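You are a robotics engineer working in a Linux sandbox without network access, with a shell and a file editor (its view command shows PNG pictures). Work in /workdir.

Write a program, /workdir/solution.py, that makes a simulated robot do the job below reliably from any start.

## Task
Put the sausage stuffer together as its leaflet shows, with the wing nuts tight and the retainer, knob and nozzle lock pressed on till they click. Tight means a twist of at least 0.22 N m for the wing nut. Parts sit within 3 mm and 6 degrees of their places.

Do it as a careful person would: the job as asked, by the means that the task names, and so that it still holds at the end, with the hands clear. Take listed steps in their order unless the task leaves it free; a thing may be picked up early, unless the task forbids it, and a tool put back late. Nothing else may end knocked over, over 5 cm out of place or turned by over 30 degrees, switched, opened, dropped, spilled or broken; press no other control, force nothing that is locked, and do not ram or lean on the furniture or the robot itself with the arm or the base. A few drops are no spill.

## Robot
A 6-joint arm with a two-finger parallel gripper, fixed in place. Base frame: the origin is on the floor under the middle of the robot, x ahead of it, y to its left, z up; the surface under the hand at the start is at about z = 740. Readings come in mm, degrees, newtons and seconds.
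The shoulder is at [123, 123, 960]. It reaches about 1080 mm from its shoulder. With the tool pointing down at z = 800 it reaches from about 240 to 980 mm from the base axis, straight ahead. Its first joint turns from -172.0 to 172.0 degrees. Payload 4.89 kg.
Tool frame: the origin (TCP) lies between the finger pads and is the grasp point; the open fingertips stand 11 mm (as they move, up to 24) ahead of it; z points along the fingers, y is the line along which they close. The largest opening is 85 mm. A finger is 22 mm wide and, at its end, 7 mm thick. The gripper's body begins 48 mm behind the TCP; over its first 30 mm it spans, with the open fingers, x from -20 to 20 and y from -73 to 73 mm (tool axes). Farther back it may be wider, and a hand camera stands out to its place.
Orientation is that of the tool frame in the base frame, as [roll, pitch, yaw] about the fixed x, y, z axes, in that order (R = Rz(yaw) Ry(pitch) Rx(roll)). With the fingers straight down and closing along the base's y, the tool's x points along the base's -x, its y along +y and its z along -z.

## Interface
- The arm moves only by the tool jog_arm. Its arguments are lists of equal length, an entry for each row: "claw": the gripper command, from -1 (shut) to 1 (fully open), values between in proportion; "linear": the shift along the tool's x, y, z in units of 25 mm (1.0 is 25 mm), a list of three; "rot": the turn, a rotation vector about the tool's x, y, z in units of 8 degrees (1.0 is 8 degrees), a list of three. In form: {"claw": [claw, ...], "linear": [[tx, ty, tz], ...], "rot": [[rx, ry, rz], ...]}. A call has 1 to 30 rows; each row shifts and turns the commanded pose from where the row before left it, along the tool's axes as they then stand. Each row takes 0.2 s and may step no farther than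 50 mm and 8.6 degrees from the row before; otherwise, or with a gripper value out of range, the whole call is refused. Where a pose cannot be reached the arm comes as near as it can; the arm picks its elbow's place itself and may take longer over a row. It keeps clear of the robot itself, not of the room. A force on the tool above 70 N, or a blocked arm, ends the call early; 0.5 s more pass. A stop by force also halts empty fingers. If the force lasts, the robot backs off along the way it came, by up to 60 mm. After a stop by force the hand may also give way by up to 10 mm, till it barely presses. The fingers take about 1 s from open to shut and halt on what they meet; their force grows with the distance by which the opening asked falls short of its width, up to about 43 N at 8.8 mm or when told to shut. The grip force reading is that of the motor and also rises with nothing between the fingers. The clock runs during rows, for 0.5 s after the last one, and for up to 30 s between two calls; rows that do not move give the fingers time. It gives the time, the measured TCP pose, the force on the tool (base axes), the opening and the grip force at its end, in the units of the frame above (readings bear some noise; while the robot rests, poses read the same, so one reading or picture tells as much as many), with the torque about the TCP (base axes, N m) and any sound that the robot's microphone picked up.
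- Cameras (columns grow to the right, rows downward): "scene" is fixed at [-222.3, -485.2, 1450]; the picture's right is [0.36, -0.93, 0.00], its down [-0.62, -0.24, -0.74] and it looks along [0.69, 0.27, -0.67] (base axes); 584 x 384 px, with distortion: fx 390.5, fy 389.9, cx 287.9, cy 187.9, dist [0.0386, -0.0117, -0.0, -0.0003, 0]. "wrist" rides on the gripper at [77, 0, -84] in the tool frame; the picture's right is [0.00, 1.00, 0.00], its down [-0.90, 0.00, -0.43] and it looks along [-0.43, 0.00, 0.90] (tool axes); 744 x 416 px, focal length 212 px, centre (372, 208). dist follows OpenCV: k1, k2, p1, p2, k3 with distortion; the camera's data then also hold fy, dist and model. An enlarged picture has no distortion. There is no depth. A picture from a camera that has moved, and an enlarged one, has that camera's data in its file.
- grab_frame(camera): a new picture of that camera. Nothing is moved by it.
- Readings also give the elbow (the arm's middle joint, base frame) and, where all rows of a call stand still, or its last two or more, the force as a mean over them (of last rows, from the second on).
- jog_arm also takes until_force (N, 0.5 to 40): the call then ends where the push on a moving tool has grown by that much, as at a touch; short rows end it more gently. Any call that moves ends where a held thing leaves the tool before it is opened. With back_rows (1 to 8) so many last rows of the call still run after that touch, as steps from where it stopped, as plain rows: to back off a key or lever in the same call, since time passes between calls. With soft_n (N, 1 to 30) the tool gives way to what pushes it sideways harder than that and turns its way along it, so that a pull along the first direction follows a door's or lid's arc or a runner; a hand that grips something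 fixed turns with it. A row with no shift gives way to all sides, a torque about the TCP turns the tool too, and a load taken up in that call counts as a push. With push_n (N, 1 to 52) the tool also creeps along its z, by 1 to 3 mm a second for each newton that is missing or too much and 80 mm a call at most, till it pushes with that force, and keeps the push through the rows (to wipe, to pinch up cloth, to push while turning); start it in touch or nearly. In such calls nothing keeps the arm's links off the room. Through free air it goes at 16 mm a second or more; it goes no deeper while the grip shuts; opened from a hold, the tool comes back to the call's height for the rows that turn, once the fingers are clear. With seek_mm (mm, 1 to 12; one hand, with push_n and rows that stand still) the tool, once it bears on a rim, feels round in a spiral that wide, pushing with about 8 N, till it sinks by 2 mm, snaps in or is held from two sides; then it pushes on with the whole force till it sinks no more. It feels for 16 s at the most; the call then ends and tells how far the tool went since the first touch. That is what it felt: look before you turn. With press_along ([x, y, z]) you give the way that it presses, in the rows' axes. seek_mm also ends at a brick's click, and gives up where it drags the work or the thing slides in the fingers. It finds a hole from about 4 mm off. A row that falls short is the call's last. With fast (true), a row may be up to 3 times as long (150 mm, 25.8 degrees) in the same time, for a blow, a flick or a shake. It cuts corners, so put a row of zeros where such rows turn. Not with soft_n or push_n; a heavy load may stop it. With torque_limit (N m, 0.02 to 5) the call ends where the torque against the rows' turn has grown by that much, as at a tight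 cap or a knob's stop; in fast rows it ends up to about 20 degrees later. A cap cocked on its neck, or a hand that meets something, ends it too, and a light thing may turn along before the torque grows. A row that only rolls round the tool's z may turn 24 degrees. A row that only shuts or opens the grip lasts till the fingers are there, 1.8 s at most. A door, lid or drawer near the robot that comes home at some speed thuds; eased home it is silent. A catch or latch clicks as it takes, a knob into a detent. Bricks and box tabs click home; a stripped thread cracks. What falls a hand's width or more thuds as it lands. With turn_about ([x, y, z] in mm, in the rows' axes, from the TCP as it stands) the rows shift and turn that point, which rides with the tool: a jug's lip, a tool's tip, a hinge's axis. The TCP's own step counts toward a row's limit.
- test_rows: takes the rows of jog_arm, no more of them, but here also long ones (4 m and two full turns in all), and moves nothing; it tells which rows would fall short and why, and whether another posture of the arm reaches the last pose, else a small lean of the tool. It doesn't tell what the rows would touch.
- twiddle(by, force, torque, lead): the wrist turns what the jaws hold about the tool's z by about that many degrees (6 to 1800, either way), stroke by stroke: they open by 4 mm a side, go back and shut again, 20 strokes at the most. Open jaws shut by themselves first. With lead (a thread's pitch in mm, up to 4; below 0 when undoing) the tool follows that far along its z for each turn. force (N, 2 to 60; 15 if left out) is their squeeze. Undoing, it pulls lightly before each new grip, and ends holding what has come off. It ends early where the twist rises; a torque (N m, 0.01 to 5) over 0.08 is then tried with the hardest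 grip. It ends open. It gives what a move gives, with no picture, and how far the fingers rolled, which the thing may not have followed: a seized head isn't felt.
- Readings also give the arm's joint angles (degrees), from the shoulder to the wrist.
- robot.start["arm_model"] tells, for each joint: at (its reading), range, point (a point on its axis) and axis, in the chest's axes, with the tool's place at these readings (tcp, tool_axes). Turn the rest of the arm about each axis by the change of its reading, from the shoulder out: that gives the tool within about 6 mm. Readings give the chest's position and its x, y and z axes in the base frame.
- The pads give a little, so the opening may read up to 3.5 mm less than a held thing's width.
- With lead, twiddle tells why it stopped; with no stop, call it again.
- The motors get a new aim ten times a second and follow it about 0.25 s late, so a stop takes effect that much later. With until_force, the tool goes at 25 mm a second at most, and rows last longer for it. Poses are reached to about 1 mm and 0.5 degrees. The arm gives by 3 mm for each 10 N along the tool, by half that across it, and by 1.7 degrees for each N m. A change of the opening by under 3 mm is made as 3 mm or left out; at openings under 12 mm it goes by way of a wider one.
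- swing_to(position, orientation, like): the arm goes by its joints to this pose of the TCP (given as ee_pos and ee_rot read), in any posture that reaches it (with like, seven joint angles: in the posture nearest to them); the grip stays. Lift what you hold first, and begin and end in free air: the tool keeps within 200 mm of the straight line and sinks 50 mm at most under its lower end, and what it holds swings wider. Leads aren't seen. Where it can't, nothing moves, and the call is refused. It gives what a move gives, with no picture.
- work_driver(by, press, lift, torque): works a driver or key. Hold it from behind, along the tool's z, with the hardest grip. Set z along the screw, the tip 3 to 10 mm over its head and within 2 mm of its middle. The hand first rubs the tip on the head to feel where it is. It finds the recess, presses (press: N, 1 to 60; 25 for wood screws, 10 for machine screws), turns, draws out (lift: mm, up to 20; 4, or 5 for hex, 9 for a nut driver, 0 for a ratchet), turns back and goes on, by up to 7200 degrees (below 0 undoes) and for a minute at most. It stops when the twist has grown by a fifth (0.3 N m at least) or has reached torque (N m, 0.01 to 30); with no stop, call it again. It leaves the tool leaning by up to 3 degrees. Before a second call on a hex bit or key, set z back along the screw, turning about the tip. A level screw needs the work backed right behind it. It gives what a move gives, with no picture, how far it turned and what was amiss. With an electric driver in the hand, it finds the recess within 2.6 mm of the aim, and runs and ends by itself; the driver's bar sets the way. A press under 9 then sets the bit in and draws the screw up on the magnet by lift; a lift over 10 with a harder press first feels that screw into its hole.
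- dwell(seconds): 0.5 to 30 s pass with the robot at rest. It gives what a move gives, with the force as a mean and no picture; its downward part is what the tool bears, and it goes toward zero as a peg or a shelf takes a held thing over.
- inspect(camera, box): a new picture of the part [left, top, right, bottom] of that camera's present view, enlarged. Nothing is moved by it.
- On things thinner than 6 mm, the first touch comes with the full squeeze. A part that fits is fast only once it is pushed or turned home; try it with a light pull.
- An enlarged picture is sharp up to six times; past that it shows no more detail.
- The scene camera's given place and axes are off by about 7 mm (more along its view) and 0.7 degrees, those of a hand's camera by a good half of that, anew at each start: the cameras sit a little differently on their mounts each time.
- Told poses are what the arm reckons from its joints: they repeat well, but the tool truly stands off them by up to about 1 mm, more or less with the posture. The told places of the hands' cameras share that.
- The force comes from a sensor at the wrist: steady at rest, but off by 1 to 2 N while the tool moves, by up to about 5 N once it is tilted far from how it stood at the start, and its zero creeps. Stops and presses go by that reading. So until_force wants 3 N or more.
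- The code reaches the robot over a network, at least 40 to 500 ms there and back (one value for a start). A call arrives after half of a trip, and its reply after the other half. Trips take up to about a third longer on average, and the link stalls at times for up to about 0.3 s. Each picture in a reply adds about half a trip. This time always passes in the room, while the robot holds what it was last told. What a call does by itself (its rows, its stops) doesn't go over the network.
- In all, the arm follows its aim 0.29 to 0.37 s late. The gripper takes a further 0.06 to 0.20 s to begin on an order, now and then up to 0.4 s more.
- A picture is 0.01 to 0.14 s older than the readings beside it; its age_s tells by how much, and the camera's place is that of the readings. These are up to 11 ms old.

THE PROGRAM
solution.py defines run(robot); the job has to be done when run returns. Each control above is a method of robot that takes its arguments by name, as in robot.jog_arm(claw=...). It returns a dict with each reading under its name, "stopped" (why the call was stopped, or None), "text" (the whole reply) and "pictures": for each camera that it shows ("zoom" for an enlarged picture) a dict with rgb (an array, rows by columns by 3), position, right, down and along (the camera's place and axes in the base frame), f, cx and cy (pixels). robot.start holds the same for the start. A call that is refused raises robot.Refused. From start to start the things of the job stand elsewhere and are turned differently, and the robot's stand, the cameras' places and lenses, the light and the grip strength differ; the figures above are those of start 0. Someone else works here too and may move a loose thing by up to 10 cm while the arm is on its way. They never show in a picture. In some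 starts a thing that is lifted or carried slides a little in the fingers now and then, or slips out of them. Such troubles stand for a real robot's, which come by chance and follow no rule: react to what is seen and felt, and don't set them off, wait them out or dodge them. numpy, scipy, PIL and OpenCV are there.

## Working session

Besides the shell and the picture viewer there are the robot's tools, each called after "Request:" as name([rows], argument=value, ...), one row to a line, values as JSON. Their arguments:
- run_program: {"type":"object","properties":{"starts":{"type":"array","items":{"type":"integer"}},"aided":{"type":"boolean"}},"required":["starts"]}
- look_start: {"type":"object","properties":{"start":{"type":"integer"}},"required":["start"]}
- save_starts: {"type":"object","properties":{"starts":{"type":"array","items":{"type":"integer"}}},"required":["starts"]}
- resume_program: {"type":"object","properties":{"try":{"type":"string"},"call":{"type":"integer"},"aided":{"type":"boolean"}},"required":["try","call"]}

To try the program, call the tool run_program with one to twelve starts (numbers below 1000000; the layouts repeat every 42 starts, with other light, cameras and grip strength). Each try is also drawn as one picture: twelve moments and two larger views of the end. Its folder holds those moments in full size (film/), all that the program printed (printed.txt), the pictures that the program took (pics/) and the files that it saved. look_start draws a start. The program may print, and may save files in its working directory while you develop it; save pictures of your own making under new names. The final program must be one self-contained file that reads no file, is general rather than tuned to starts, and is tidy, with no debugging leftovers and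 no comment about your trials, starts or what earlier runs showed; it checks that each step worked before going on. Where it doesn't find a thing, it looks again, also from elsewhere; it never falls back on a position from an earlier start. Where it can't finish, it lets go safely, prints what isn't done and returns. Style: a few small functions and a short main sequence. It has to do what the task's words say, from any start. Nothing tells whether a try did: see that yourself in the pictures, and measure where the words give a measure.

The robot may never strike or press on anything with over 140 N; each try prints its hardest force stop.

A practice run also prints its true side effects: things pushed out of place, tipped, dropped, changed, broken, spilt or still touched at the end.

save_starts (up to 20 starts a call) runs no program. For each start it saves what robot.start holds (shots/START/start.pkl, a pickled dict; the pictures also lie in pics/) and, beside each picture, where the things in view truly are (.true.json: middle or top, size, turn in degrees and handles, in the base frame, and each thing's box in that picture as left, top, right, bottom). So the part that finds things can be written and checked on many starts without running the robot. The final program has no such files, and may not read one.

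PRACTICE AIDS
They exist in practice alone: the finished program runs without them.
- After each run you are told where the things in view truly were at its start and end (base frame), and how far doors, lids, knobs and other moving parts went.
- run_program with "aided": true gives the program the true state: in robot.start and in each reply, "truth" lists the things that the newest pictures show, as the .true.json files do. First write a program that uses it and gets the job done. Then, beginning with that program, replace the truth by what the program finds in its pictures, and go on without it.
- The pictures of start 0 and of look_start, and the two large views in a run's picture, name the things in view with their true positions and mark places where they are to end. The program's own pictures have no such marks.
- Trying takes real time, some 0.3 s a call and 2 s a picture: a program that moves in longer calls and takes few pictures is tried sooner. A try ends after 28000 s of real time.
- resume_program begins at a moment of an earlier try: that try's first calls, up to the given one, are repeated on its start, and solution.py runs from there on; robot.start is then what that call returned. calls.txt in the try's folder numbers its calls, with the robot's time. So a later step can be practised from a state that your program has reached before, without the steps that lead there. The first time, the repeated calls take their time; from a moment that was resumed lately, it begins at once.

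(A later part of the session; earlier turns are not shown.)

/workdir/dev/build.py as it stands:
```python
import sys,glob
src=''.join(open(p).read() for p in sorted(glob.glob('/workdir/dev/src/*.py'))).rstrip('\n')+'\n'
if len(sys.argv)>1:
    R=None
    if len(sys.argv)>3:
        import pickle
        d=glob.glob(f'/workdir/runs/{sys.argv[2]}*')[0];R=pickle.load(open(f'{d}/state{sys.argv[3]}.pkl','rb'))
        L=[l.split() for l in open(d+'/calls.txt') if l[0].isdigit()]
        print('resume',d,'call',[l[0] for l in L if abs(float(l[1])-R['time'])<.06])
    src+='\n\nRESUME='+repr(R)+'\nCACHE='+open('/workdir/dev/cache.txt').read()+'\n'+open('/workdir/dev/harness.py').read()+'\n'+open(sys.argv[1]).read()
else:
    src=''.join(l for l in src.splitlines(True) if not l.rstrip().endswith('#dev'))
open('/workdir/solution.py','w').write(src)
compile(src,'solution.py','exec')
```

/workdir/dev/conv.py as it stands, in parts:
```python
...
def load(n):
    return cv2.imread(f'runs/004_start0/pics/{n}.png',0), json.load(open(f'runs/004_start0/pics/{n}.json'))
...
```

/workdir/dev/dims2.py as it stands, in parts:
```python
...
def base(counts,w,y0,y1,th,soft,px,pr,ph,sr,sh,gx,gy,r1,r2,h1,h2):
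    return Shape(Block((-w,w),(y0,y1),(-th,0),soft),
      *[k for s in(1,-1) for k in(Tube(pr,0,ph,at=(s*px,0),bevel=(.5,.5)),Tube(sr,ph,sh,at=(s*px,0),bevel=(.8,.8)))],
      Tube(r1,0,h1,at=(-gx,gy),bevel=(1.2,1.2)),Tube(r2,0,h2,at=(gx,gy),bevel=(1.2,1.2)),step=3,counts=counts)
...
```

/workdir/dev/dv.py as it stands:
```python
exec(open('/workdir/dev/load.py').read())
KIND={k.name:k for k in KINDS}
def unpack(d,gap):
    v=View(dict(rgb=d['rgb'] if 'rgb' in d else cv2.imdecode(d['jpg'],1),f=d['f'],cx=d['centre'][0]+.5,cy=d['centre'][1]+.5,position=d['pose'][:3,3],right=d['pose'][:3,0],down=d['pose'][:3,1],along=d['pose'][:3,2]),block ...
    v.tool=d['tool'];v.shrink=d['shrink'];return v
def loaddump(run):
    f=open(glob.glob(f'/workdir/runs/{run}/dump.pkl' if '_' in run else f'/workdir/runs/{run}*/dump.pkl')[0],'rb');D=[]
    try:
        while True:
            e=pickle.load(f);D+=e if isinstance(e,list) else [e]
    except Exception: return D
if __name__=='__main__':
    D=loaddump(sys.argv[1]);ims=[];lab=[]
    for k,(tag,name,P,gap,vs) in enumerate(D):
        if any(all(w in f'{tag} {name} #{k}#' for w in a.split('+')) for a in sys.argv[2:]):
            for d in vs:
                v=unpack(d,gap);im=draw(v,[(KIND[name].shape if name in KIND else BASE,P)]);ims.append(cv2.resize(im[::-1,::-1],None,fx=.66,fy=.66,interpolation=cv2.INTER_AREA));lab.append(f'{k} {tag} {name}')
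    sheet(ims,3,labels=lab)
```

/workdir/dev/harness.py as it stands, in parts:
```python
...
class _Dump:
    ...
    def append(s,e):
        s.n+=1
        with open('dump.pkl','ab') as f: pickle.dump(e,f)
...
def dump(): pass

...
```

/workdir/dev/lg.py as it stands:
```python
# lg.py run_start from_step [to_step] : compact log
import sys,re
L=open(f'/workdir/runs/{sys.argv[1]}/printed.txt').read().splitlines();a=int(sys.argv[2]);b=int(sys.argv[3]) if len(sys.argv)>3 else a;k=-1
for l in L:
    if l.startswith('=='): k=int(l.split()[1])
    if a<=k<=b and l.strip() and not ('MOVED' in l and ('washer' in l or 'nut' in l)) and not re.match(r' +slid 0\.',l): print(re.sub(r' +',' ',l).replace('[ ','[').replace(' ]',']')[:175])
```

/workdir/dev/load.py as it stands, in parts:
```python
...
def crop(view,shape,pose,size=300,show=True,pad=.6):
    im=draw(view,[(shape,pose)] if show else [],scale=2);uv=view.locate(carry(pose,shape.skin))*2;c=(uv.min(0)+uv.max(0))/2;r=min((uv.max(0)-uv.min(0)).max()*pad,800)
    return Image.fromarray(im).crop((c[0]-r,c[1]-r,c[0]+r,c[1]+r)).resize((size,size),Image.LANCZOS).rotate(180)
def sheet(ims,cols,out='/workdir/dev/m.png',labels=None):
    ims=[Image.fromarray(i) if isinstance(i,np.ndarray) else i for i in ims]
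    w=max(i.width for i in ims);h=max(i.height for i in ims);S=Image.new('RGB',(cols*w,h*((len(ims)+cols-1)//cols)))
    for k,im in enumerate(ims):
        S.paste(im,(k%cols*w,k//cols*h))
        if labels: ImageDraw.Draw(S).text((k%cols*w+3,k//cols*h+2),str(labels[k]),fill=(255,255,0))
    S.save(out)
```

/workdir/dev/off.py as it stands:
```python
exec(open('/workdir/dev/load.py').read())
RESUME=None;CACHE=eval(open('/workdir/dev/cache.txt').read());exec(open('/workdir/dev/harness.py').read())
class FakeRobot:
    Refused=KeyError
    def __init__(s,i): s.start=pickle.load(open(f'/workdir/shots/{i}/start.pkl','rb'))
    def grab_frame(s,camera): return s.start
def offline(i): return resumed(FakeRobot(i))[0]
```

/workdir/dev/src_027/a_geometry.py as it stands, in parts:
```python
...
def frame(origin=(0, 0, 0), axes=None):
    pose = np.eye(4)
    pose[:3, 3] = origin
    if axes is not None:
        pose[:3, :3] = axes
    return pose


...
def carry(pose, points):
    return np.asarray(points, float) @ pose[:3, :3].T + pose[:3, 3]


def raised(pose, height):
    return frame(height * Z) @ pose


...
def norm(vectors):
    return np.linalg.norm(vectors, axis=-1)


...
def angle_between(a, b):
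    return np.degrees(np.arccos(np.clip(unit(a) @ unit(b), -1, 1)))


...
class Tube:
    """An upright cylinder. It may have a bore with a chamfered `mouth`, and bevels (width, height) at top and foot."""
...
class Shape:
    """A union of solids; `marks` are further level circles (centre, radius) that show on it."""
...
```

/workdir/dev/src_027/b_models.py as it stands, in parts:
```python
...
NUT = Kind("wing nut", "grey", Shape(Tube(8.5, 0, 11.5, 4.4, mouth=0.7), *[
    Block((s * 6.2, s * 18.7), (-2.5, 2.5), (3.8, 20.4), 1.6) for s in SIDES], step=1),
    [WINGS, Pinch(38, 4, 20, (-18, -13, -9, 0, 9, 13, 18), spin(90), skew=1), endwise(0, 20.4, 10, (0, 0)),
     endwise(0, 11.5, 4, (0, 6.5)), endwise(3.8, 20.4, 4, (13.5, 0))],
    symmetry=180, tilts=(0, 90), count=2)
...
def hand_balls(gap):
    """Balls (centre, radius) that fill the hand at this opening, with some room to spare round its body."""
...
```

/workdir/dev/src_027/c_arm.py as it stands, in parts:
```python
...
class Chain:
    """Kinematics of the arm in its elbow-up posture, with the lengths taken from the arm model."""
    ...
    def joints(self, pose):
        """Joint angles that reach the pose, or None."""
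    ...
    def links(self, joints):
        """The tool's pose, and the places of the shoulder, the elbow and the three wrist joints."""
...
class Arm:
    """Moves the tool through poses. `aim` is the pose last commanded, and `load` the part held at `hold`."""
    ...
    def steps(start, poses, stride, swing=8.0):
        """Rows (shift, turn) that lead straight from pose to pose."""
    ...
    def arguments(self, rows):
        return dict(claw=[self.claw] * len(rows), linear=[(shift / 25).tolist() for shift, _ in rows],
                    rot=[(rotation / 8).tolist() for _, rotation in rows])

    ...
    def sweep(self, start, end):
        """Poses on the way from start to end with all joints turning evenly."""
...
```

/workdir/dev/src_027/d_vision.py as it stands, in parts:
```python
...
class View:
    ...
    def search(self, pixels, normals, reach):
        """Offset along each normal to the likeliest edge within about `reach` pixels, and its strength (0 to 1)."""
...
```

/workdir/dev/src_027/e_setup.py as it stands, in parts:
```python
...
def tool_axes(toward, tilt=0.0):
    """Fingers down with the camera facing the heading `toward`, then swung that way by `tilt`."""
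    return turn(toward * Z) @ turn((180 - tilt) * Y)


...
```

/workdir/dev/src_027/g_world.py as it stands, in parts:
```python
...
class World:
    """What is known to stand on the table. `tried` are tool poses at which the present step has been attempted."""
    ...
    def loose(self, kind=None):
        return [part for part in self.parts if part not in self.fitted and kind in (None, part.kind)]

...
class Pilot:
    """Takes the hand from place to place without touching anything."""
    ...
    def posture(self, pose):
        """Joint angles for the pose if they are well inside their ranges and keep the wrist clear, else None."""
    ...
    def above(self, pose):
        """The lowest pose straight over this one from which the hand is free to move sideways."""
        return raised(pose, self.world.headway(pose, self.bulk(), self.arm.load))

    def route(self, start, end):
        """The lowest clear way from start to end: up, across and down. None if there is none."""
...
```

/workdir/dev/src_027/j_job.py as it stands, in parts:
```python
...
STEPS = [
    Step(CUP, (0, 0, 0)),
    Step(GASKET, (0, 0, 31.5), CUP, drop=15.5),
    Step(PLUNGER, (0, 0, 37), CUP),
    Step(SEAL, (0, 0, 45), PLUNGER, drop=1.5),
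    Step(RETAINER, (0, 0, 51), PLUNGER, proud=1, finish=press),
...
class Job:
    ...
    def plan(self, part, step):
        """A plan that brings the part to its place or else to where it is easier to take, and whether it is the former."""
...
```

```bash
cd /workdir/dev; python3 lg.py 027_start11 10 11; python3 lg.py 027_start4 10 | head -60
```

```text
== 10 wing nut 1225.7 cpu 101
 #83 confirm thin nozzle 0.00 moved [0. 0. 0.] tilt 0.1 at [217. -109.4 -4.9] TRUE-est [0.1 -0.3 -0.9] tilt 0/0
 #84 locate wing nut 0.86 moved [0.3 0.2 -0.3] tilt 89.9 at [136.3 72.3 -7.1] TRUE-est [-0.1 -0.7 -0.1] tilt 90/90
 plan False 3.1 w 11.5 tilt 2 origin in tool [-6.3 5.75 25.76]
 #85 confirm wing nut 0.87 moved [-0.7 0.2 0.1] tilt 87.4 at [136.7 72. -7.] TRUE-est [0.6 -0.9 -0.7] tilt 90/87
 at pick -5.5 [-0.12 0.19 0.43] [0.3, 1.0, 0.3] 12.0 34.7
 #86 watch [0.87 0.83] [0.7 -0.2 -0.7 -0.6 0. -0.] gap 12.0 34.3 TRUE-est [-0. -0.7 -0.6] tilt 89/90
 #87 watch [0.89 0.85] [-0. -0.2 -0.1 1.3 -0. -0.9] gap 12.0 34.9 TRUE-est [0.2 -0.9 -0.4] tilt 89/90
 #88 watch [0.76 0.66] [-3.5 -1.4 3.9 9.3 0.1 4.4] gap 12.0 34.9 TRUE-est [-1.3 0.3 0.] tilt 90/90
 lower 0.3 at [217.1 74.4 3.2] off [0.24 0.17] [0.7, 0.7, 1.0] True 12.0 None
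 #89 locate wing nut 0.75 moved [-0.3 0.2 0.] tilt 89.2 at [217.5 74. 2.7] TRUE-est [-1. 0.2 -0.2] tilt 90/89
 result False [155.48 74.03 -169.26] 89.2
 #90 locate wing nut 0.84 moved [-0.4 -0.2 -0.3] tilt 91.3 at [217.9 73.9 2.7] TRUE-est [-0.6 0.4 0.3] tilt 90/91
 plan False 9.0 w 38 tilt 50 origin in tool [-4.6 -0. 31.64]
 #91 confirm wing nut 0.77 moved [0.1 -0.1 -0.3] tilt 91.5 at [217.9 74.1 2.6] TRUE-est [-0.7 0.5 0.4] tilt 90/91
 at pick -2.2 [-0.61 -0.26 -0.21] [1.8, -0.1, 4.1] 38.0 33.4
 #92 watch [0.89 0.78] [-0.2 -0. 0.3 -0.5 -0.1 -0.4] gap 38.0 34.1 TRUE-est [0. -0.3 0.] tilt 90/91
 #93 watch [0.91 0.84] [-2.5 -0. 4.1 0.1 2. 0.] gap 38.0 33.6 TRUE-est [-0.1 -0.1 -0.] tilt 90/91
 #94 watch [0.89 0.85] [-3. 0. 4.2 0. 1.7 -0.] gap 38.0 34.1 TRUE-est [0. -0.7 -0.2] tilt 1/0
 lower 1.9 at [214.8 64.8 -4.] off [0.43 0.18] [0.8, 2.3, 1.8] True 38.0 None
 #95 locate wing nut 0.79 moved [0.5 0.2 1.] tilt 0.0 at [214.8 64.9 -4.9] TRUE-est [-0.8 0.2 -0.4] tilt 0/0
 result False [152.77 64.91 -176.9] 0.0
 #96 locate wing nut 0.76 moved [0.2 -0.3 0.8] tilt 0.0 at [214.8 65.3 -5.1] TRUE-est [-1. 0.6 -0.2] tilt 0/0
 plan True 1.4 w 5 tilt 0 origin in tool [0. 0. 36.39]
 #97 confirm wing nut 0.79 moved [-2.5 1.5 -3.] tilt 3.2 at [215.7 61.9 -9.] TRUE-est [1.5 -0.9 3.7] tilt 0/3
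 at pick -5.5 [0.07 0.06 0.81] [0.0, 0.4, 2.2] 4.8 32.4
 #98 watch [0.62 0.55] [0.7 -0.4 -1.5 0.5 -1.6 0.] gap 4.8 32.5 TRUE-est [-0.1 0.5 1.7] tilt 0/0
 #99 watch [0.64 0.58] [-0.5 0.3 0.3 -0.7 2.2 -0.] gap 4.8 32.3 TRUE-est [-0.1 0.9 1.3] tilt 0/0
 #100 watch [0.76 0.64] [0.2 0.2 -0.7 -1.2 1.2 -0.] gap 4.8 32.4 TRUE-est [-0.1 0.5 1.3] tilt 0/0
 lower -0.6 at [61.8 0.3 178.9] off [0.35 -0.08] [-1.0, 0.9, 0.3] True 4.8 None
 #101 locate wing nut 0.90 moved [0.2 0.2 -0.2] tilt 0.0 at [61.7 -0. 179.3] TRUE-est [-0.1 -0. 0.6] tilt 0/0
 stroke [61.77 -0.05 217.49] 90.2 5.3 [0.5, 1.2, 2.8] [-0.1, 0.09, 0.06] None None
 stroke [61.91 0.09 216.89] 90.1 4.8 [5.0, 0.7, 2.6] [-0.21, 0.0, 0.05] None None
 stroke [61.91 0.23 216.79] 90.0 5.3 [-0.4, 0.1, 3.5] [-0.02, -0.06, 0.03] None None
 stroke [61.98 0.16 215.19] 89.9 4.8 [0.1, 1.1, 4.4] [-0.13, -0.02, 0.05] None None
 stroke [62.05 -0.05 214.59] 90.2 4.8 [0.4, 0.6, 1.1] [-0.09, 0.03, 0.07] None None
 stroke [61.49 -0.05 214.29] 89.7 5.3 [-2.5, 4.4, 4.3] [-0.06, 0.18, 0.03] None None
 stroke [61.06 0.09 213.89] 90.2 4.8 [0.7, 4.6, 3.1] [-0.02, 0.13, 0.05] None None
 stroke [61.77 0.23 213.59] 89.7 5.3 [0.6, 0.7, 1.1] [-0.15, 0.04, 0.03] None None
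 stroke [61.91 0.09 212.69] 89.8 5.3 [0.2, 1.1, 3.0] [-0.11, 0.08, 0.06] None None
 stroke [61.91 -0.05 212.09] 89.9 5.3 [0.8, 0.6, 1.1] [-0.1, 0.06, 0.04] None None
 stroke [61.7 0.16 211.59] 90.1 5.3 [-0.7, 1.4, 3.7] [-0.2, -0.09, 0.05] None None
 stroke [61.77 -0.05 210.79] 89.9 5.3 [-0.1, 0.8, 1.3] [-0.14, -0.04, 0.05] None None
 stroke [61.84 0.02 210.49] 10.8 5.3 [0.0, 0.7, 1.1] [-0.17, -0.01, 0.4] None True
 #102 locate wing nut 0.90 moved [-0.2 0.2 0.4] tilt 0.0 at [62. -0.2 172.4] TRUE-est [0.3 0.1 0.4] tilt 0/0
 result True [0. -0.23 0.38] 0.0
== 11 wing nut 1654.0 cpu 111
 #103 confirm wide nozzle 0.83 moved [-0.2 0.1 -1.3] tilt 0.1 at [344.1 -140.6 -6.4] TRUE-est [0.1 0.5 0.5] tilt 0/0
 #104 confirm thin nozzle 0.79 moved [0.3 -0.4 -0.2] tilt 0.2 at [217. -108.9 -5.] TRUE-est [-0.2 0.1 -0.8] tilt 0/0
 #105 locate wing nut 0.69 moved [-1.1 0.2 -0.1] tilt 93.9 at [322.9 -55.6 3.] TRUE-est [1.3 -0.2 0.3] tilt 90/94
 plan False 9.1 w 38 tilt 64 origin in tool [0.33 0. 31.46]
 #106 confirm wing nut 0.60 moved [-1.2 2.5 -6.5] tilt 90.5 at [321.2 -58.1 -3.9] TRUE-est [2.5 -2.8 6.6] tilt 90/91
 at pick -1.1 [-0.12 0.21 0.29] [2.7, -1.2, 0.9] 38.4 34.6
 #107 watch [0.78 0.74] [-2.5 0.2 3.6 -3.4 -0.7 2.] gap 38.4 34.2 TRUE-est [0.4 -0.1 0.1] tilt 90/94
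 #108 watch [0.77 0.71] [0.3 -0. -0.3 0.1 0.4 -0.1] gap 38.4 33.6 TRUE-est [0.6 -0.2 -0.2] tilt 90/94
 #109 watch [0.85 0.8] [-0.1 -0.1 -0.1 -0.4 2.8 0.] gap 38.4 34.6 TRUE-est [-0.6 0.1 0.6] tilt 5/0
 lower 0.9 at [315.1 -10.5 -5.] off [0.02 0.15] [-0.3, 0.5, 4.3] False 38.4 None
 #110 locate wing nut 0.52 moved [0.1 0.3 0.6] tilt 0.0 at [315. -10.5 -5.3] TRUE-est [0.4 -0.2 0.] tilt 0/0
Trying again: the wing nut is not where it should be.
 survey 325 -65 ['wing nut'] 1729.3
 doubt wing nut 0.69 [315. -10. 5.] 3
 #111 confirm wide nozzle 0.00 moved [0. 0. 0.] tilt 0.0 at [343.9 -140.5 -5.1] TRUE-est [-0.2 0.5 -0.8] tilt 0/0
 #112 confirm thin nozzle 0.60 moved [-0.5 -0.6 -0.5] tilt 0.7 at [217.4 -109.3 -5.4] TRUE-est [0.6 0.4 -0.4] tilt 0/1
 #113 locate wing nut 0.69 moved [0.2 0.2 -0.5] tilt 0.0 at [315. -10.4 -5.2] TRUE-est [0.3 -0. -0.1] tilt 0/0
 #114 locate wing nut 0.81 moved [-0.4 -0.3 1.4] tilt 0.0 at [315.5 -10.4 -4.6] TRUE-est [0.7 0.3 -0.7] tilt 0/0
 plan True 1.4 w 5 tilt 0 origin in tool [0. 0. 36.39]
 #115 confirm wing nut 0.88 moved [1.8 0.6 -1.1] tilt 0.2 at [313.9 -9.6 -7.1] TRUE-est [-1.1 -0.2 1.8] tilt 0/0
 at pick -5.5 [0.27 0.01 0.71] [-0.3, 0.7, 3.8] 5.3 33.1
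 #116 watch [0.68 0.5] [-0. 0. -0.8 -0.6 -1.1 0.] gap 4.8 32.6 TRUE-est [0.6 0.4 1.7] tilt 0/0
 #117 watch [0.77 0.68] [-0.6 -0.1 0.7 1.1 0.7 0.] gap 4.8 32.8 TRUE-est [0.4 -0. 1.8] tilt 0/0
 #118 watch [0.79 0.68] [-0.4 -0. -0.1 1.7 2.3 -0.] gap 4.8 32.5 TRUE-est [-0.4 -0.2 1.6] tilt 0/0
 lower -0.4 at [-61.8 0.1 179.1] off [-0.05 -0.25] [-1.7, 0.6, 2.4] False 4.8 None
 #119 locate wing nut 0.90 moved [-0.3 -0.1 0.8] tilt 0.0 at [-61.7 -0.1 180.3] TRUE-est [-0.2 0.6 -0.4] tilt 0/0
 stroke [-62.68 0.04 218.26] 90.3 5.3 [3.5, 1.6, 1.7] [-0.12, -0.03, 0.04] None None
 stroke [-62.4 0.18 218.16] 90.3 5.3 [3.3, 2.1, 0.5] [-0.15, 0.02, 0.06] None None
 stroke [-62.47 0.11 217.66] 90.1 5.3 [1.6, 4.8, 3.8] [-0.15, 0.03, 0.03] None None
 stroke [-62.18 0.11 216.65] 90.2 5.3 [0.6, 0.6, 4.0] [-0.12, 0.09, 0.05] None None
 stroke [-62.68 -0.1 215.96] 90.0 5.3 [2.8, 2.2, 3.2] [-0.1, -0.03, 0.05] None None
 stroke [-62.33 0.25 215.06] 90.2 5.3 [-1.5, 3.0, 1.6] [-0.07, -0.02, 0.06] None None
 stroke [-62.61 -0.03 215.46] 90.0 5.3 [3.4, 1.8, 1.1] [-0.12, -0.03, 0.04] None None
 stroke [-62.26 0.18 214.35] 90.2 5.3 [3.3, 2.6, 1.3] [-0.21, 0.08, 0.06] None None
 stroke [-62.4 0.04 212.96] 89.9 5.3 [0.5, 0.7, 1.3] [-0.17, -0.06, 0.06] None None
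 stroke [-62.19 0.11 212.45] 89.9 5.3 [-0.7, 1.2, 4.2] [-0.17, -0.09, 0.05] None None
 stroke [-62.4 0.18 212.56] 90.2 5.3 [0.6, 0.9, 3.2] [-0.08, 0.01, 0.04] None None
 stroke [-62.68 0.04 211.16] 90.2 5.3 [0.1, 4.7, 3.7] [-0.18, -0.11, 0.04] None None
 stroke [-61.76 -0.45 210.55] -25.0 5.3 [0.8, -0.1, 1.2] [-0.1, 0.04, 0.39] None True
 #120 locate wing nut 0.90 moved [-0.3 0.1 0.9] tilt 0.0 at [-61.8 -0.3 173.1] TRUE-est [-0.1 0.4 -0.2] tilt 0/0
 result True [0.17 -0.31 1.07] 0.0
== 10 wing nut 1173.8 cpu 107
 #80 locate wing nut 0.85 moved [0.1 -0.3 -0.1] tilt 90.0 at [431.5 -75. -6.9] TRUE-est [-2.1 -0.2 -0.6] tilt 89/90
 plan False 2.2 w 11.5 tilt 7 origin in tool [6.3 5.75 23.76]
 #81 confirm wing nut 0.77 moved [-1.6 -0.8 -2.4] tilt 90.8 at [433.1 -75.5 -9.2] TRUE-est [-0.5 0.6 1.8] tilt 89/91
 at pick -5.5 [-0.14 -0.53 0.31] [0.5, 0.5, 0.7] 12.1 40.3
 #82 watch [0.81 0.75] [1.2 0.2 -1.6 0.5 0. -0.2] gap 12.1 39.5 TRUE-est [-0.3 0.2 -0.6] tilt 89/90
 #83 watch [0.8 0.82] [-2.4 0.6 5.7 -3.2 0. -1.7] gap 12.1 39.7 TRUE-est [-1.2 0.2 -0.3] tilt 89/90
 slid 1.4 [-1.6 0. 4.3] -2.4
 #84 watch [0.78 0.74] [0. 0.1 -0.8 -0.1 0. -0.6] gap 12.1 40.3 TRUE-est [1.6 1.3 4.] tilt 89/90
 lower -0.4 at [385.9 -88.4 1.9] off [0.2 0.35] [0.0, 0.2, 0.5] False 12.1 None
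 #85 locate wing nut 0.88 moved [7. 2.5 0.5] tilt 89.1 at [379.4 -85. 2.7] TRUE-est [-0.6 -0.1 -0.4] tilt 90/89
 result False [317.42 -85. -169.35] 89.1
Trying again: there is no clear way for the arm.
Trying again: there is no clear way for the arm.
Trying again: there is no clear way for the arm.
Trying again: there is no clear way for the arm.
Trying again: there is no clear way for the arm.
Trying again: there is no clear way for the arm.
Trying again: there is no clear way for the arm.
Trying again: there is no clear way for the arm.
Trying again: there is no clear way for the arm.
Trying again: there is no clear way for the arm.
Trying again: there is no clear way for the arm.
Traceback (most recent call last):
 File "solution.py", line 1721, in run
 save_state(job,k);LOG('==',k,STEPS[k].kind.name,job.arm.reading['time'],'cpu',round(time.process_time()));job.install(STEPS[k])
 ~~~~~~~~~~~^^^^^^^^^^
 File "solution.py", line 1630, in install
 raise Stuck(f"the {step.kind.name} could not be fitted")
<run_path>.Stuck: the wing nut could not be fitted
```

```bash
cd /workdir/dev; tail -32 ../runs/027_start4/calls.txt | cut -c1-260; cat > t33.py <<'E'
exec(open('/workdir/dev/off.py').read())
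exec(open('/workdir/dev/dv.py').read().split("if __name__")[0].split('\n',1)[1])
RESUME=pickle.load(open('/workdir/runs/027_start4/state10.pkl','rb'))
job=offline(4);D=loaddump('027_start4');w=job.world
tag,name,P,gap,vs=D[85]
nut=min(w.loose(NUT),key=lambda p:norm(p.centre-D[80][2][:3,3]));nut.pose=P
job.arm.aim=job.arm.pose=vs[-1]['tool'];job.arm.gap=85
print('base',w.base[:3,3],'nut',P[:3,3],'aim',job.arm.aim[:3,3],job.arm.chain.joints(job.arm.aim))
pl,direct=job.plan(nut,STEPS[10]);print(direct,pl.cost,pl.width,pl.pick[:3,3],angle_between(pl.pick[:3,2],-Z),job.arm.chain.joints(pl.pick))
h=job.pilot.above(raised(pl.pick,40));print('hover',h[:3,3],job.pilot.posture(h),job.arm.chain.joints(h))
s=job.pilot.above(job.arm.aim);print(s[:3,3]);r=job.pilot.route(s,h);print(r is None)
print(job.arm.chain.limits)
E
OMP_NUM_THREADS=1 python3 t33.py
```

```text
857 1228.8 s jog_arm
858 1230.8 s jog_arm
859 1231.0 s test_rows
860 1233.4 s jog_arm
861 1233.6 s inspect
862 1233.8 s test_rows
863 1236.5 s jog_arm
864 1236.7 s inspect
865 1236.9 s test_rows
866 1239.4 s jog_arm
867 1239.5 s inspect
868 1240.4 s test_rows
869 1241.9 s jog_arm
870 1242.4 s test_rows
871 1243.9 s jog_arm
872 1244.5 s test_rows
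873 1245.9 s jog_arm
874 1246.5 s test_rows
875 1247.9 s jog_arm
876 1248.5 s test_rows
877 1250.0 s jog_arm
878 1250.5 s test_rows
879 1251.9 s jog_arm
880 1252.5 s test_rows
881 1253.9 s jog_arm
882 1254.4 s test_rows
883 1255.8 s jog_arm
884 1256.4 s test_rows
885 1257.9 s jog_arm
886 1258.4 s test_rows
887 1259.8 s jog_arm
888 1260.5 s test_rows
base [ 594.41 -309.26  755.8 ] nut [ 266.43 -518.1   758.19] aim [ 254.9 -516.   815.8] [-81.3   24.19 114.05 139.28  94.58  76.8 ]
False 7.793877403096303 38 [ 256.43 -492.12  771.93] 65.13812389801495 [-93.42  63.71 138.24 264.94  67.78 165.32]
hover [ 256.43 -492.12  811.93] [-93.42  55.82 141.56 260.37  67.78 165.32] [-93.42  55.82 141.56 260.37  67.78 165.32]
[ 254.9 -516.   815.8]
False
[[-170.  170.]
 [ -95.  112.]
 [   2.  164.]
 [ -66.  273.]
 [-170.  170.]
 [-175.  175.]]
```

```bash
cd /workdir/dev; cat > x_self.py <<'E'
def run(robot):
    arm=Arm(robot);world=World();pilot=Pilot(arm,world);R=np.random.default_rng(1);out=[]
    def test(P):
        path=arm.sweep(arm.aim,P)
        keep=np.unique(np.linspace(0,len(path)-1,min(len(path),30)).round().astype(int))
        t=robot.test_rows(**arm.arguments(arm.steps(arm.aim,[path[i] for i in keep],1e4,360)))
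        return t if isinstance(t,str) else str(t),[arm.chain.joints(path[i]) for i in keep]
    P=arm.chain.links([-93.42,55.82,141.56,260.37,67.78,165.32])[0];print(test(P)[0])
    n=0
    while n<900:
        r,a=R.uniform(330,900),R.uniform(-85,45)
        P=frame((r*np.cos(np.radians(a)),r*np.sin(np.radians(a)),R.choice([770,800,850,950,1050])),tool_axes(R.uniform(0,360),R.uniform(-70,70)))
        if pilot.posture(P) is None: continue
        n+=1;t,J=test(P);out.append((P,t,J))
    pickle.dump(out,open('self.pkl','wb'))
    print(sum('would fall short' in t for _,t,_ in out))
E
python3 build.py x_self.py
```

```text
(no output)
```

Request:
run_program(starts=[4], aided=true)

```text
start 4: the program ran to its end; ended at 146 s after 901 calls; force stops 0; side effects: none; picture: runs/028_start4/film.png
truly, at the start (base frame, mm): outlet cup middle [707.0, -120.0, 774.0], turned -135.0 degrees; gasket middle [742.0, 71.0, 760.0], turned -135.0 degrees; plunger middle [786.0, -199.0, 839.0], turned -135.0 degrees; piston seal middle [682.0, 11.0, 761.0], turned -135.0 degrees; barrel middle [908.0, -74.0, 810.0], turned -137.0 degrees; cross head middle [824.0, -93.0, 756.0], turned 134.0 degrees; guide bush middle [363.0, -578.0, 760.0], turned -73.0 degrees; washer middle [322.0, -313.0, 759.0], turned -134.0 degrees; washer middle [273.0, -363.0, 759.0], turned -134.0 degrees; steel nozzle middle [169.0, -450.0, 760.0], turned -35.0 degrees; wide nozzle middle [298.0, -675.0, 752.0], turned -58.0 degrees; thin nozzle middle [395.0, -384.0, 782.0], turned -57.0 degrees; retainer disc middle [594.0, 7.0, 752.0], turned 152.0 degrees; wing nut middle [424.0, -451.0, 758.0], turned 108.0 degrees; wing nut middle [232.0, -553.0, 748.0], turned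 -159.0 degrees; palm knob middle [507.0, -462.0, 768.0], turned 81.0 degrees
truly, at the end (base frame, mm): outlet cup middle [707.0, -120.0, 774.0], turned -135.0 degrees; gasket middle [742.0, 71.0, 760.0], turned -135.0 degrees; plunger middle [786.0, -199.0, 839.0], turned -135.0 degrees; piston seal middle [682.0, 11.0, 761.0], turned -135.0 degrees; barrel middle [908.0, -74.0, 810.0], turned -137.0 degrees; cross head middle [824.0, -93.0, 756.0], turned 134.0 degrees; guide bush middle [363.0, -578.0, 760.0], turned -73.0 degrees; washer middle [322.0, -313.0, 759.0], turned -134.0 degrees; washer middle [273.0, -363.0, 759.0], turned -134.0 degrees; steel nozzle middle [169.0, -450.0, 760.0], turned -35.0 degrees; wide nozzle middle [298.0, -675.0, 752.0], turned -58.0 degrees; thin nozzle middle [395.0, -384.0, 782.0], turned -57.0 degrees; retainer disc middle [594.0, 7.0, 752.0], turned 152.0 degrees; wing nut middle [424.0, -451.0, 758.0], turned 108.0 degrees; wing nut middle [232.0, -553.0, 748.0], turned -159.0 degrees; palm knob middle [507.0, -462.0, 768.0], turned 81.0 degrees
degrees; another posture of the arm reaches the last pose)", 'would fall short': "row 28, 29, 30 (row 28: the arm would meet the robot's body; short by 13.0 mm and 8.0 degrees; another posture of the arm reaches the last pose)", 'truth': [{'name': 'outlet cup', 'centre': [707.0, -120.0, 774.0], 'size': [59.0, 88.0, 48.0], 'yaw': -135.0, 'tilt': 0, 'foot_top_z': [750.0, 798.0]}, {'name': 'gasket', 'centre': [742.0, 71.0, 760.0], 'size': [52.0, 52.0, 5.0], 'yaw': -135.0, 'tilt': 0, 'foot_top_z': [758.0, 763.0]}, {'name': 'plunger', 'centre': [786.0, -199.0, 839.0], 'size': [46.0, 46.0, 178.0], 'yaw': -135.0, 'tilt': 0, 'foot_top_z': [750.0, 928.0]}, {'name': 'piston seal', 'centre':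 [682.0, 11.0, 761.0], 'size': [46.0, 46.0, 6.0], 'yaw': -135.0, 'tilt': 0, 'foot_top_z': [758.0, 764.0]}, {'name': 'barrel', 'centre': [908.0, -74.0, 810.0], 'size': [52.0, 52.0, 120.0], 'yaw': -137.0, 'tilt': 0, 'foot_top_z': [750.0, 870.0]}, {'name': 'cross head', 'centre': [824.0, -93.0, 756.0], 'size': [156.0, 48.0, 12.0], 'yaw': 134.0, 'tilt': 0, 'foot_top_z': [750.0, 762.0]}, {'name': 'guide bush', 'centre': [363.0, -578.0, 760.0], 'size': [30.0, 30.0, 21.0], 'yaw': -73.0, 'tilt': 0, 'foot_top_z': [750.0, 771.0]}, {'name': 'washer', 'centre': [322.0, -313.0, 759.0], 'size': [24.0, 24.0, 3.0], 'yaw': -134.0, 'tilt': 0, 'foot_top_z': [758.0, 761.0]}, {'name': 'washer', 'centre': [273.0, -363.0, 759.0], 'size': [24.0, 24.0, 3.0], 'yaw': -134.0, 'tilt': 0, 'foot_top_z': [758.0, 761.0]}, {'name': 'steel nozzle', 'centre': [169.0, -450.0, 760.0], 'size': [30.0, 75.0, 30.0], 'yaw': -35.0, 'tilt': 7, 'foot_top_z': [741.0, 780.0]}, {'name': 'wide nozzle', 'centre': [298.0, -675.0, 752.0], 'size': [30.0, 30.0, 85.0], 'yaw': -58.0, 'tilt': 94, 'foot_top_z': [731.0, 773.0]}, {'name': 'thin nozzle', 'centre': [395.0, -384.0, 782.0], 'size': [30.0, 30.0, 65.0], 'yaw': -57.0, 'tilt': 0, 'foot_top_z': [750.0, 815.0]}, {'name': 'retainer disc', 'centre': [594.0, 7.0, 752.0], 'size': [44.0, 44.0, 11.0], 'yaw': 152.0, 'tilt': 22, 'foot_top_z': [737.0, 768.0]}, {'name': 'wing nut', 'centre': [424.0, -451.0, 758.0], 'size': [38.0, 17.0, 21.0], 'yaw': 108.0, 'tilt': 90, 'foot_top_z': [750.0, 767.0]}, {'name': 'wing nut', 'centre': [232.0, -553.0, 748.0], 'size': [38.0, 17.0, 21.0], 'yaw': -159.0, 'tilt': 89, 'foot_top_z': [734.0, 762.0]}, {'name': 'palm knob', 'centre': [507.0, -462.0, 768.0], 'size': [42.0, 42.0, 37.0], 'yaw': 81.0, 'tilt': 0, 'foot_top_z': [750.0, 787.0]}], 'pictures':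 {}}
39
```

```bash
cd /workdir/dev; cat > t34.py <<'E'
exec(open('/workdir/dev/off.py').read())
import re
O=pickle.load(open('/workdir/runs/028_start4/self.pkl','rb'))
st=pickle.load(open('/workdir/shots/4/start.pkl','rb'));ch=Chain(st)
def segd(p,a,b):
    t=np.clip((p-a)@(b-a)/((b-a)@(b-a)),0,1);return norm(p-a-t[:,None]*(b-a))
def meas(J):
    P,pl=ch.links(J);c=carry(P,[[82,0,-100]]);hb=hand_balls(85);H=carry(P,hb[:,:3])
    return [segd(c,pl[1],pl[2])[0],(segd(H,pl[1],pl[2])-hb[:,3]).min(),(norm(H[:,:2])-hb[:,3]).min(),norm(pl[2:,:2]).min()]
good=[]
for P,t,J in O:
    m=re.search(r"'would fall short': \"(.*?)\"",t) or re.search(r"'would fall short': '(.*?)'",t)
    if m:
        k=int(re.search(r'\(row (\d+)',m.group(1)).group(1))-1
        print(k,len(J),J[k].round(),np.round(meas(J[k])),re.search(r'\(row \d+: (.*?);',m.group(1)).group(1)[:50])
    else: good.append(meas(J[-1])+list(J[-1]))
good=np.array(good);
for c in range(4):
    print(c);print(good[np.argsort(good[:,c])[:6]].round())
E
python3 t34.py
```

```text
21 23 [-109.   24.  127.  120.   46.   44.] [283. 135. 402. 346.] the arm would meet the robot's body
12 17 [-112.   27.  147.  182.   50.  -70.] [240. 135. 331. 221.] the arm would meet the robot's body
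18 20 [-115.   13.  137.  110.   65.   23.] [252. 132. 279. 275.] the arm would meet the robot's body
19 21 [ 22.  62.  67. 144. 147.  66.] [164.  63. 781. 735.] the arm would meet the robot's body
16 29 [-115.  -33.  136.   86.   60.   12.] [249. 133. 252. 138.] the arm would meet the robot's body
13 14 [-75.  45. 118. 167. 150. -94.] [110.  64. 460. 434.] the arm would meet the robot's body
21 29 [-109.  -11.  138.  128.   51.   57.] [290. 134. 331. 222.] the arm would meet the robot's body
21 22 [-112.  -23.  136.  102.   74.   55.] [270. 130. 260. 181.] the arm would meet the robot's body
11 16 [-113.   21.  146.  169.   51.  -78.] [242. 134. 333. 224.] the arm would meet the robot's body
23 26 [-112.   -4.  120.  106.   40.   67.] [301. 136. 401. 302.] the arm would meet the robot's body
18 19 [-115.   19.  133.  115.   73.   21.] [241. 130. 284. 302.] the arm would meet the robot's body
22 30 [-86.  47. 143. 226.  69. 106.] [304. 120. 348. 251.] the arm would meet the robot's body
10 11 [-110.   23.  144.  146.   36. -115.] [285. 137. 341. 241.] the arm would meet the robot's body
27 30 [-107.  -13.  128.  108.   92.  154.] [279. 126. 313. 249.] the arm would meet the robot's body
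15 17 [  1.  35.  82. 137. 148.  59.] [155.  62. 701. 651.] the arm would meet the robot's body
16 18 [ 34.  55. 104. 189. 151.  50.] [139.  57. 589. 536.] the arm would meet the robot's body
18 19 [ 50.  16. 126. 147. 149.  83.] [177.  65. 437. 401.] the arm would meet the robot's body
11 15 [-112.  -13.  118.   71.   65. -130.] [258. 132. 289. 269.] the arm would meet the robot's body
22 23 [ 23.  56. 157. 265.  96.   5.] [190.  93. 248. 196.] the arm would meet the robot's body
23 30 [-80.  49. 143. 231.  75. 120.] [300. 116. 351. 259.] the arm would meet the robot's body
19 22 [ -79.   50.  151.  245.  114. -149.] [176.  97. 294. 207.] the arm would meet the robot's body
18 24 [-112.    9.  134.  107.   51.   19.] [262. 134. 336. 285.] the arm would meet the robot's body
12 14 [-111.    9.  148.  156.   85.  -90.] [191. 127. 294. 208.] the arm would meet the robot's body
23 24 [-117.   37.  118.  125.   36.   54.] [294. 137. 463. 395.] the arm would meet the robot's body
19 20 [-116.    8.  115.   72.   64.   19.] [250. 132. 318. 366.] the arm would meet the robot's body
14 15 [-107.   30.  153.  208.   73.  -32.] [203. 127. 296. 187.] the arm would meet the robot's body
11 12 [-111.   25.  120.  124.   57. -125.] [264. 133. 437. 389.] the arm would meet the robot's body
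15 16 [-117.   39.   97.   98.   30. -132.] [301. 138. 564. 518.] the arm would meet the robot's body
11 12 [-112.  -28.  125.   98.   89.  -18.] [181. 126. 231. 176.] the arm would meet the robot's body
16 22 [-109.   -2.  132.  113.   77.   17.] [233. 129. 316. 273.] the arm would meet the robot's body
16 27 [-115.   13.  137.  127.   62.    9.] [244. 132. 331. 274.] the arm would meet the robot's body
25 30 [-112.   21.  138.  205.   48.  123.] [321. 132. 360. 274.] the arm would meet the robot's body
18 23 [-110.  -21.  135.   91.   64.   29.] [259. 132. 271. 194.] the arm would meet the robot's body
10 11 [-116.    9.  130.  147.   38.  -80.] [263. 137. 402. 300.] the arm would meet the robot's body
18 20 [-110.  -10.  128.   83.   67.   24.] [251. 131. 272. 257.] the arm would meet the robot's body
18 23 [-111.   -5.  128.   88.   58.   21.] [258. 133. 316. 276.] the arm would meet the robot's body
14 16 [  -6.  -24.  146.  138.  148. -105.] [125.  63. 264. 217.] the arm would meet the robot's body
16 25 [-114.   -0.  123.   88.   59.    5.] [244. 133. 336. 308.] the arm would meet the robot's body
12 13 [ -37.   19.  129.  166.  152. -109.] [130.  55. 439. 395.] the arm would meet the robot's body
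0
[[ 56.  31. 578. 646. -76.  35.  67.  64. 146. -46.]
 [ 57.  33. 400. 506. -66.  33. 108.  87. 144. -31.]
 [ 59.  37. 387. 471. -54.  27. 115.  99. 143. -39.]
 [ 59.  35. 564. 669. -21.  45.  82.  75. 143. -32.]
 [ 61.  37. 330. 400. -28.   6. 124.  93. 142. -46.]
 [ 69.  46. 747. 818. -51.  73.  35.  72. 137. -45.]]
1
[[ 56.  31. 578. 646. -76.  35.  67.  64. 146. -46.]
 [ 57.  33. 400. 506. -66.  33. 108.  87. 144. -31.]
 [ 59.  35. 564. 669. -21.  45.  82.  75. 143. -32.]
 [ 61.  37. 330. 400. -28.   6. 124.  93. 142. -46.]
 [ 59.  37. 387. 471. -54.  27. 115.  99. 143. -39.]
 [ 69.  46. 747. 818. -51.  73.  35.  72. 137. -45.]]
2
[[ 321.  138.  209.   72. -105.  -49.  155.  120.   28.  106.]
 [ 198.  130.  221.  124.  -26.  -50.  136.   98.   73.  -54.]
 [ 267.  134.  226.  133. -106.  -36.  134.   49.   51.   29.]
 [ 315.  134.  236.  113.  -45.  -51.  142.   99.   51.  103.]
 [ 186.  126.  240.  189.  -28.  -37.  130.   97.   89.  -14.]
 [ 318.  134.  246.  127. -116.  -17.  154.  165.   55.  132.]]
3
[[ 321.  138.  209.   72. -105.  -49.  155.  120.   28.  106.]
 [ 315.  134.  236.  113.  -45.  -51.  142.   99.   51.  103.]
 [ 198.  130.  221.  124.  -26.  -50.  136.   98.   73.  -54.]
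 [ 318.  134.  246.  127. -116.  -17.  154.  165.   55.  132.]
 [ 267.  134.  226.  133. -106.  -36.  134.   49.   51.   29.]
 [ 297.  129.  253.  134.  -98.   -5.  160.  178.   77.  152.]]
```

```bash
cd /workdir/dev; cat >> t34.py <<'E'
print()
rows=[]
for P,t,J in O:
    bad='would fall short' in t
    j=J[-1];pl=ch.links(j)[1]
    rows.append([bad,*j,*pl[2],*pl[3],*pl[4]])
rows=np.array(rows)
low=rows[(rows[:,1]>-105)&(rows[:,5]<146)]
key=np.minimum(np.hypot(low[:,7],low[:,8])+1e3*(low[:,9]>1020),np.hypot(low[:,10],low[:,11])+1e3*(low[:,12]>1020))
print(low[np.argsort(key)[:22]].round().astype(int))
print('bad others',low[low[:,0]>0].round().astype(int))
print(rows[rows[:,1]<-103][:,:4].round().astype(int).tolist())
print(rows[rows[:,5]>143][:,[0,4,5,6]].round().astype(int).tolist())
print(ch.links([-93.42,55.82,141.56,260.37,67.78,165.32])[1])
E
python3 t34.py | sed -n '/^$/,$p'
```

```text
[[   1  -97   62  155  264   62  156   42 -138  845  175 -156  845  166 -224  918]
 [   0  -92   12  158  228  109   12   53 -154  989  187 -159  989  185 -213 1073]
 [   1  -89   61  152  265   71  165   63 -157  836  197 -154  836  198 -217  914]
 [   1  -82   55  155  259  117 -159   82 -150  865  215 -131  865  224 -195  941]
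 [   0  -85    7  156  174  107 -123   75 -169 1007  209 -157 1007  218 -255 1027]
 [   0  -90   18  154  188   87  169   61 -183  976  195 -182  976  196 -278 1003]
 [   0  -76   32  156  207  133   62  100 -167  932  230 -136  932  252 -227  966]
 [   0  -43    2  158  159   89   29  167 -102 1014  259   -4 1014  332  -73 1012]
 [   1   23   56  157  265   96    5  188   55  867  135  178  867  191  203  947]
 [   0  -29   37  159  247  100    8  192  -72  921  256   46  921  311   16  999]
 [   0    5   11  159  172   67   94  206   12  991  195  146  991  294  154  993]
 [   0  -91   10  151  164   86  120   55 -201 1007  189 -204 1007  187 -304 1011]
 [   0  -79   30  153  209   76  154   96 -187  936  227 -162  936  244 -250  981]
 [   0  -99   25  150  197   84  165   25 -210  955  158 -232  955  143 -323  993]
 [   0  -89   21  151  178   48   99   64 -205  970  198 -202  970  200 -302  980]
 [   0  -85   28  151  246   62  -11   78 -204  943  212 -192  943  216 -231 1035]
 [   0  -28   16  157  196  100   23  209  -78  980  271   41  980  352   -2 1019]
 [   0  -26    4  155  149   39   77  214  -74 1017  272   46 1017  361    4  999]
 [   0  -39   18  155  185  110   59  198 -111  974  282   -6  974  358  -67  993]
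 [   0  -91   11  148  154   77 -109   56 -222 1013  190 -224 1013  188 -324 1005]
 [   0  -99   18  147  175  101 -132   23 -228  986  156 -249  986  140 -346 1004]
 [   0  -10   21  156  234  128   21  232  -29  966  254  103  966  306   94 1051]]
bad others [[   1  -97   62  155  264   62  156   42 -138  845  175 -156  845  166 -224  918]
 [   1   23   56  157  265   96    5  188   55  867  135  178  867  191  203  947]
 [   1  -89   61  152  265   71  165   63 -157  836  197 -154  836  198 -217  914]
 [   1  -82   55  155  259  117 -159   82 -150  865  215 -131  865  224 -195  941]]
[[1, -112, 25, 128], [1, -132, 35, 159], [1, -118, 13, 138], [1, -161, -57, 156], [1, -128, -14, 148], [1, -112, -23, 136], [0, -105, 43, 87], [1, -135, 28, 159], [1, -118, -5, 121], [1, -115, 19, 133], [0, -105, -49, 155], [1, -110, 23, 144], [1, -110, -14, 129], [0, -110, 43, 91], [1, -128, -16, 121], [0, -106, 14, 154], [0, -105, 23, 145], [0, -116, -17, 154], [0, -106, -36, 134], [0, -114, 13, 128], [0, -103, 2, 128], [1, -129, 11, 141], [0, -105, 43, 98], [1, -116, 9, 151], [0, -113, 36, 108], [0, -104, 27, 72], [1, -117, 37, 118], [0, -109, -1, 149], [0, -107, 31, 64], [0, -106, 25, 87], [0, -105, 10, 90], [1, -116, 8, 115], [1, -107, 30, 153], [1, -111, 25, 120], [1, -117, 39, 97], [0, -104, 55, 67], [0, -124, 46, 119], [1, -112, -28, 125], [1, -127, -3, 139], [0, -112, -30, 135], [0, -109, 27, 106], [0, -104, 17, 97], [1, -155, 21, 154], [1, -122, 24, 143], [1, -123, -26, 140], [0, -104, -12, 129], [0, -105, -16, 132], [0, -103, 30, 123], [1, -116, 9, 130], [1, -114, -10, 130], [0, -115, 14, 132], [1, -124, -7, 132], [1, -145, -1, 130], [0, -104, 18, 134], [0, -109, 46, 108]]
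[[1, 146, 150, 72], [0, 87, 144, -31], [1, 167, 150, -94], [0, 191, 146, -107], [0, 109, 144, -82], [0, 102, 143, -87], [1, 139, 152, 66], [1, 194, 155, 56], [1, 147, 149, 83], [0, 141, 148, 112], [0, 105, 144, -71], [0, 159, 144, -94], [0, 90, 150, 121], [0, 144, 143, -109], [0, 204, 145, -105], [0, 156, 146, -106], [0, 129, 148, 90], [0, 115, 154, 122], [0, 134, 147, -90], [0, 88, 143, 135], [0, 96, 152, -74], [0, 75, 143, -32], [0, 132, 146, 113], [0, 84, 149, 124], [0, 90, 147, 139], [0, 142, 146, 113], [0, 87, 150, 99], [0, 149, 146, -107], [0, 210, 147, 55], [0, 183, 146, -138], [0, 64, 146, -46], [1, 140, 152, -109], [1, 166, 152, -109]]
[[  59.9     0.    960.  ]
 [  38.93 -350.93 1198.74]
 [  45.91 -234.04  824.6 ]
 [ 179.73 -242.03  824.6 ]
 [ 177.02 -287.36  913.69]]
```

```bash
cd /workdir/dev; cat > t35.py <<'E'
exec(open('/workdir/dev/dv.py').read().split("if __name__")[0])
ims=[]
for run,k,prev in (('027_start11',44,42),('027_start13',52,50)):
    D=loaddump(run);tag,name,P,gap,vs=D[k];v=unpack(vs[0],gap)
    ims+=[crop(v,KIND[name].shape,p,490,s,.6) for p,s in ((P,0),(P,1),(D[prev][2],1))]
sheet(ims,3)
E
python3 t35.py
```

```text
(no output)
```

View /workdir/dev/m.png

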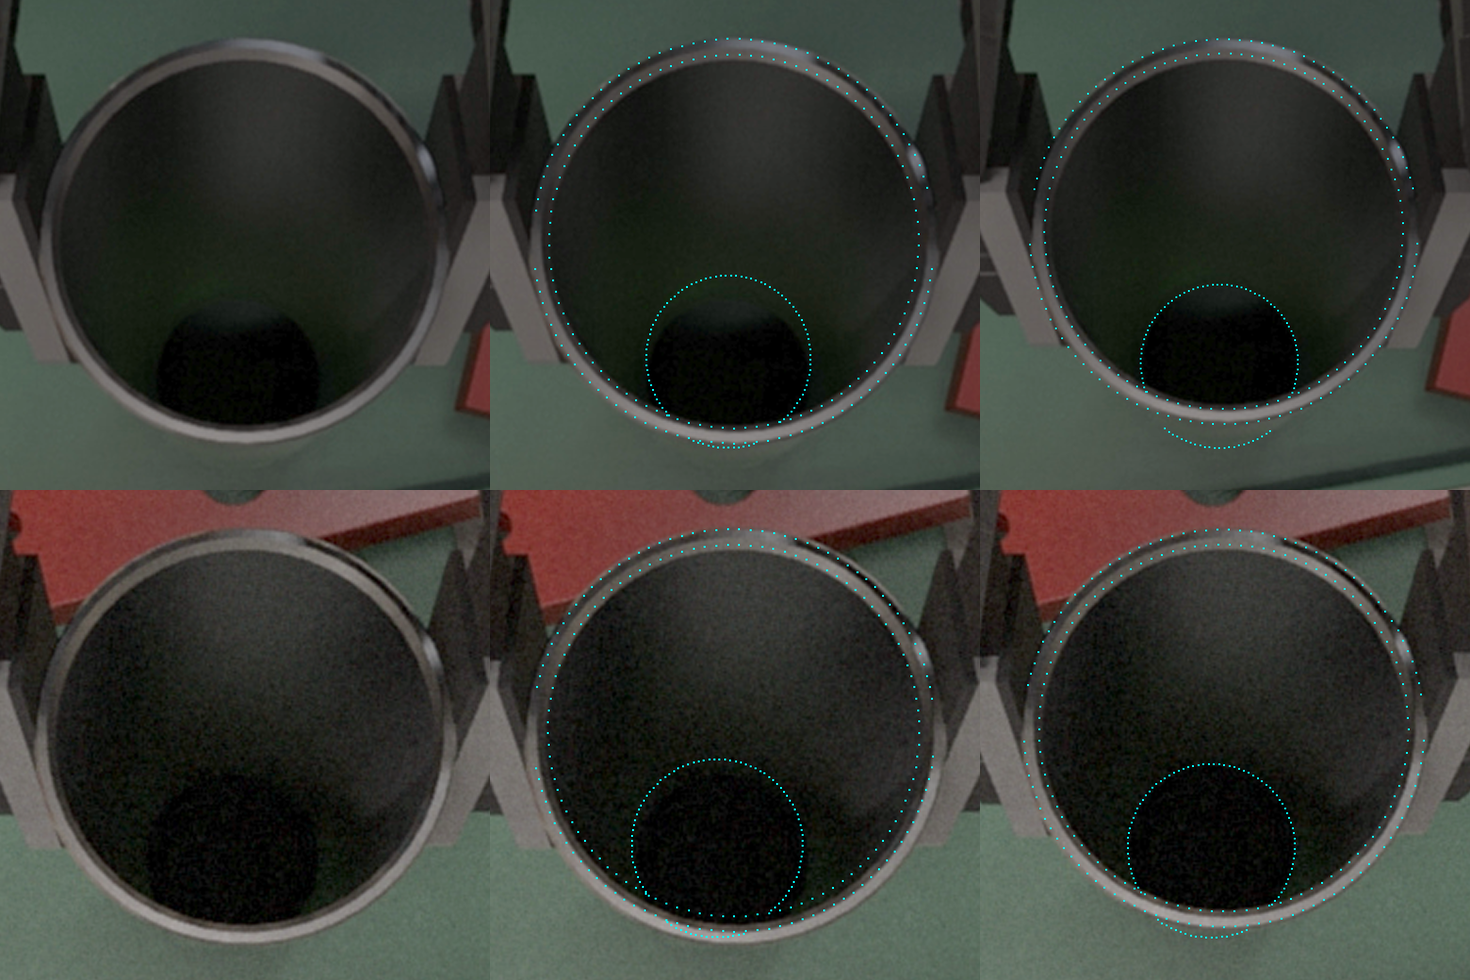

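```bash
cd /workdir/dev; cat df.py; cat > t35.py <<'E'
exec(open('/workdir/dev/dv.py').read().split("if __name__")[0])
ims=[]
top=Shape(Tube(26,110,120,24))
for run,ks in (('027_start11',(42,53)),('027_start13',(50,62))):
    D=loaddump(run)
    for k in ks:
        tag,name,P,gap,vs=D[k]
        for d in vs[::2]:
            v=unpack(d,gap);ims+=[crop(v,top,P,370,0,.55)]
sheet(ims,4)
E
python3 t35.py
```

```text
# dimension fit on dump views:  df.py run tag+name 'lambda a,b,..: Shape(...)' a0,b0,..
exec(open('/workdir/dev/dv.py').read().split("if __name__")[0])
from scipy.optimize import minimize
sets=[]
for run in sys.argv[1].split(','):
  for k,(tag,name,P,gap,vs) in enumerate(loaddump(run)):
    if any(all(w in f'{tag} {name} #{k}#' for w in a.split('+')) for a in sys.argv[2].split(',')): sets.append([P,[unpack(d,gap) for d in vs]])
make=eval(sys.argv[3]);p=np.array(eval(sys.argv[4]),float)
def cost(p,keep=False):
    sh=make(*p);c=[];out=[]
    for s in sets:
        P=fit(sh,s[0],s[1],(.8,.5,.4));out.append(P)
        for v in s[1]:
            pick=v.visible(sh,P);l,px,n=v.project(sh,P,pick);sc=v.f/l[:,2].mean();o,st=v.search(px,n,max(1.5,.6*sc))
            c.append(np.minimum(st/.4,1)*np.exp(-(o/sc/.2)**2))
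    if keep:
        for s,P in zip(sets,out): s[0]=P
    return -np.concatenate(c).mean()
best=cost(p,True);print(p,best)
for step in (.4,.2,.1,.05):
  for rep in range(2):
    for i in range(len(p)):
        for sg in (1,-1):
            while True:
                q=p.copy();q[i]+=sg*step;c=cost(q)
                if c<best-1e-4: p,best=q,cost(q,True)
                else: break
  print(step,p,round(best,3),flush=True)
for P,_ in sets: print(P[:3,3],angle_between(P[:3,2],Z))
```

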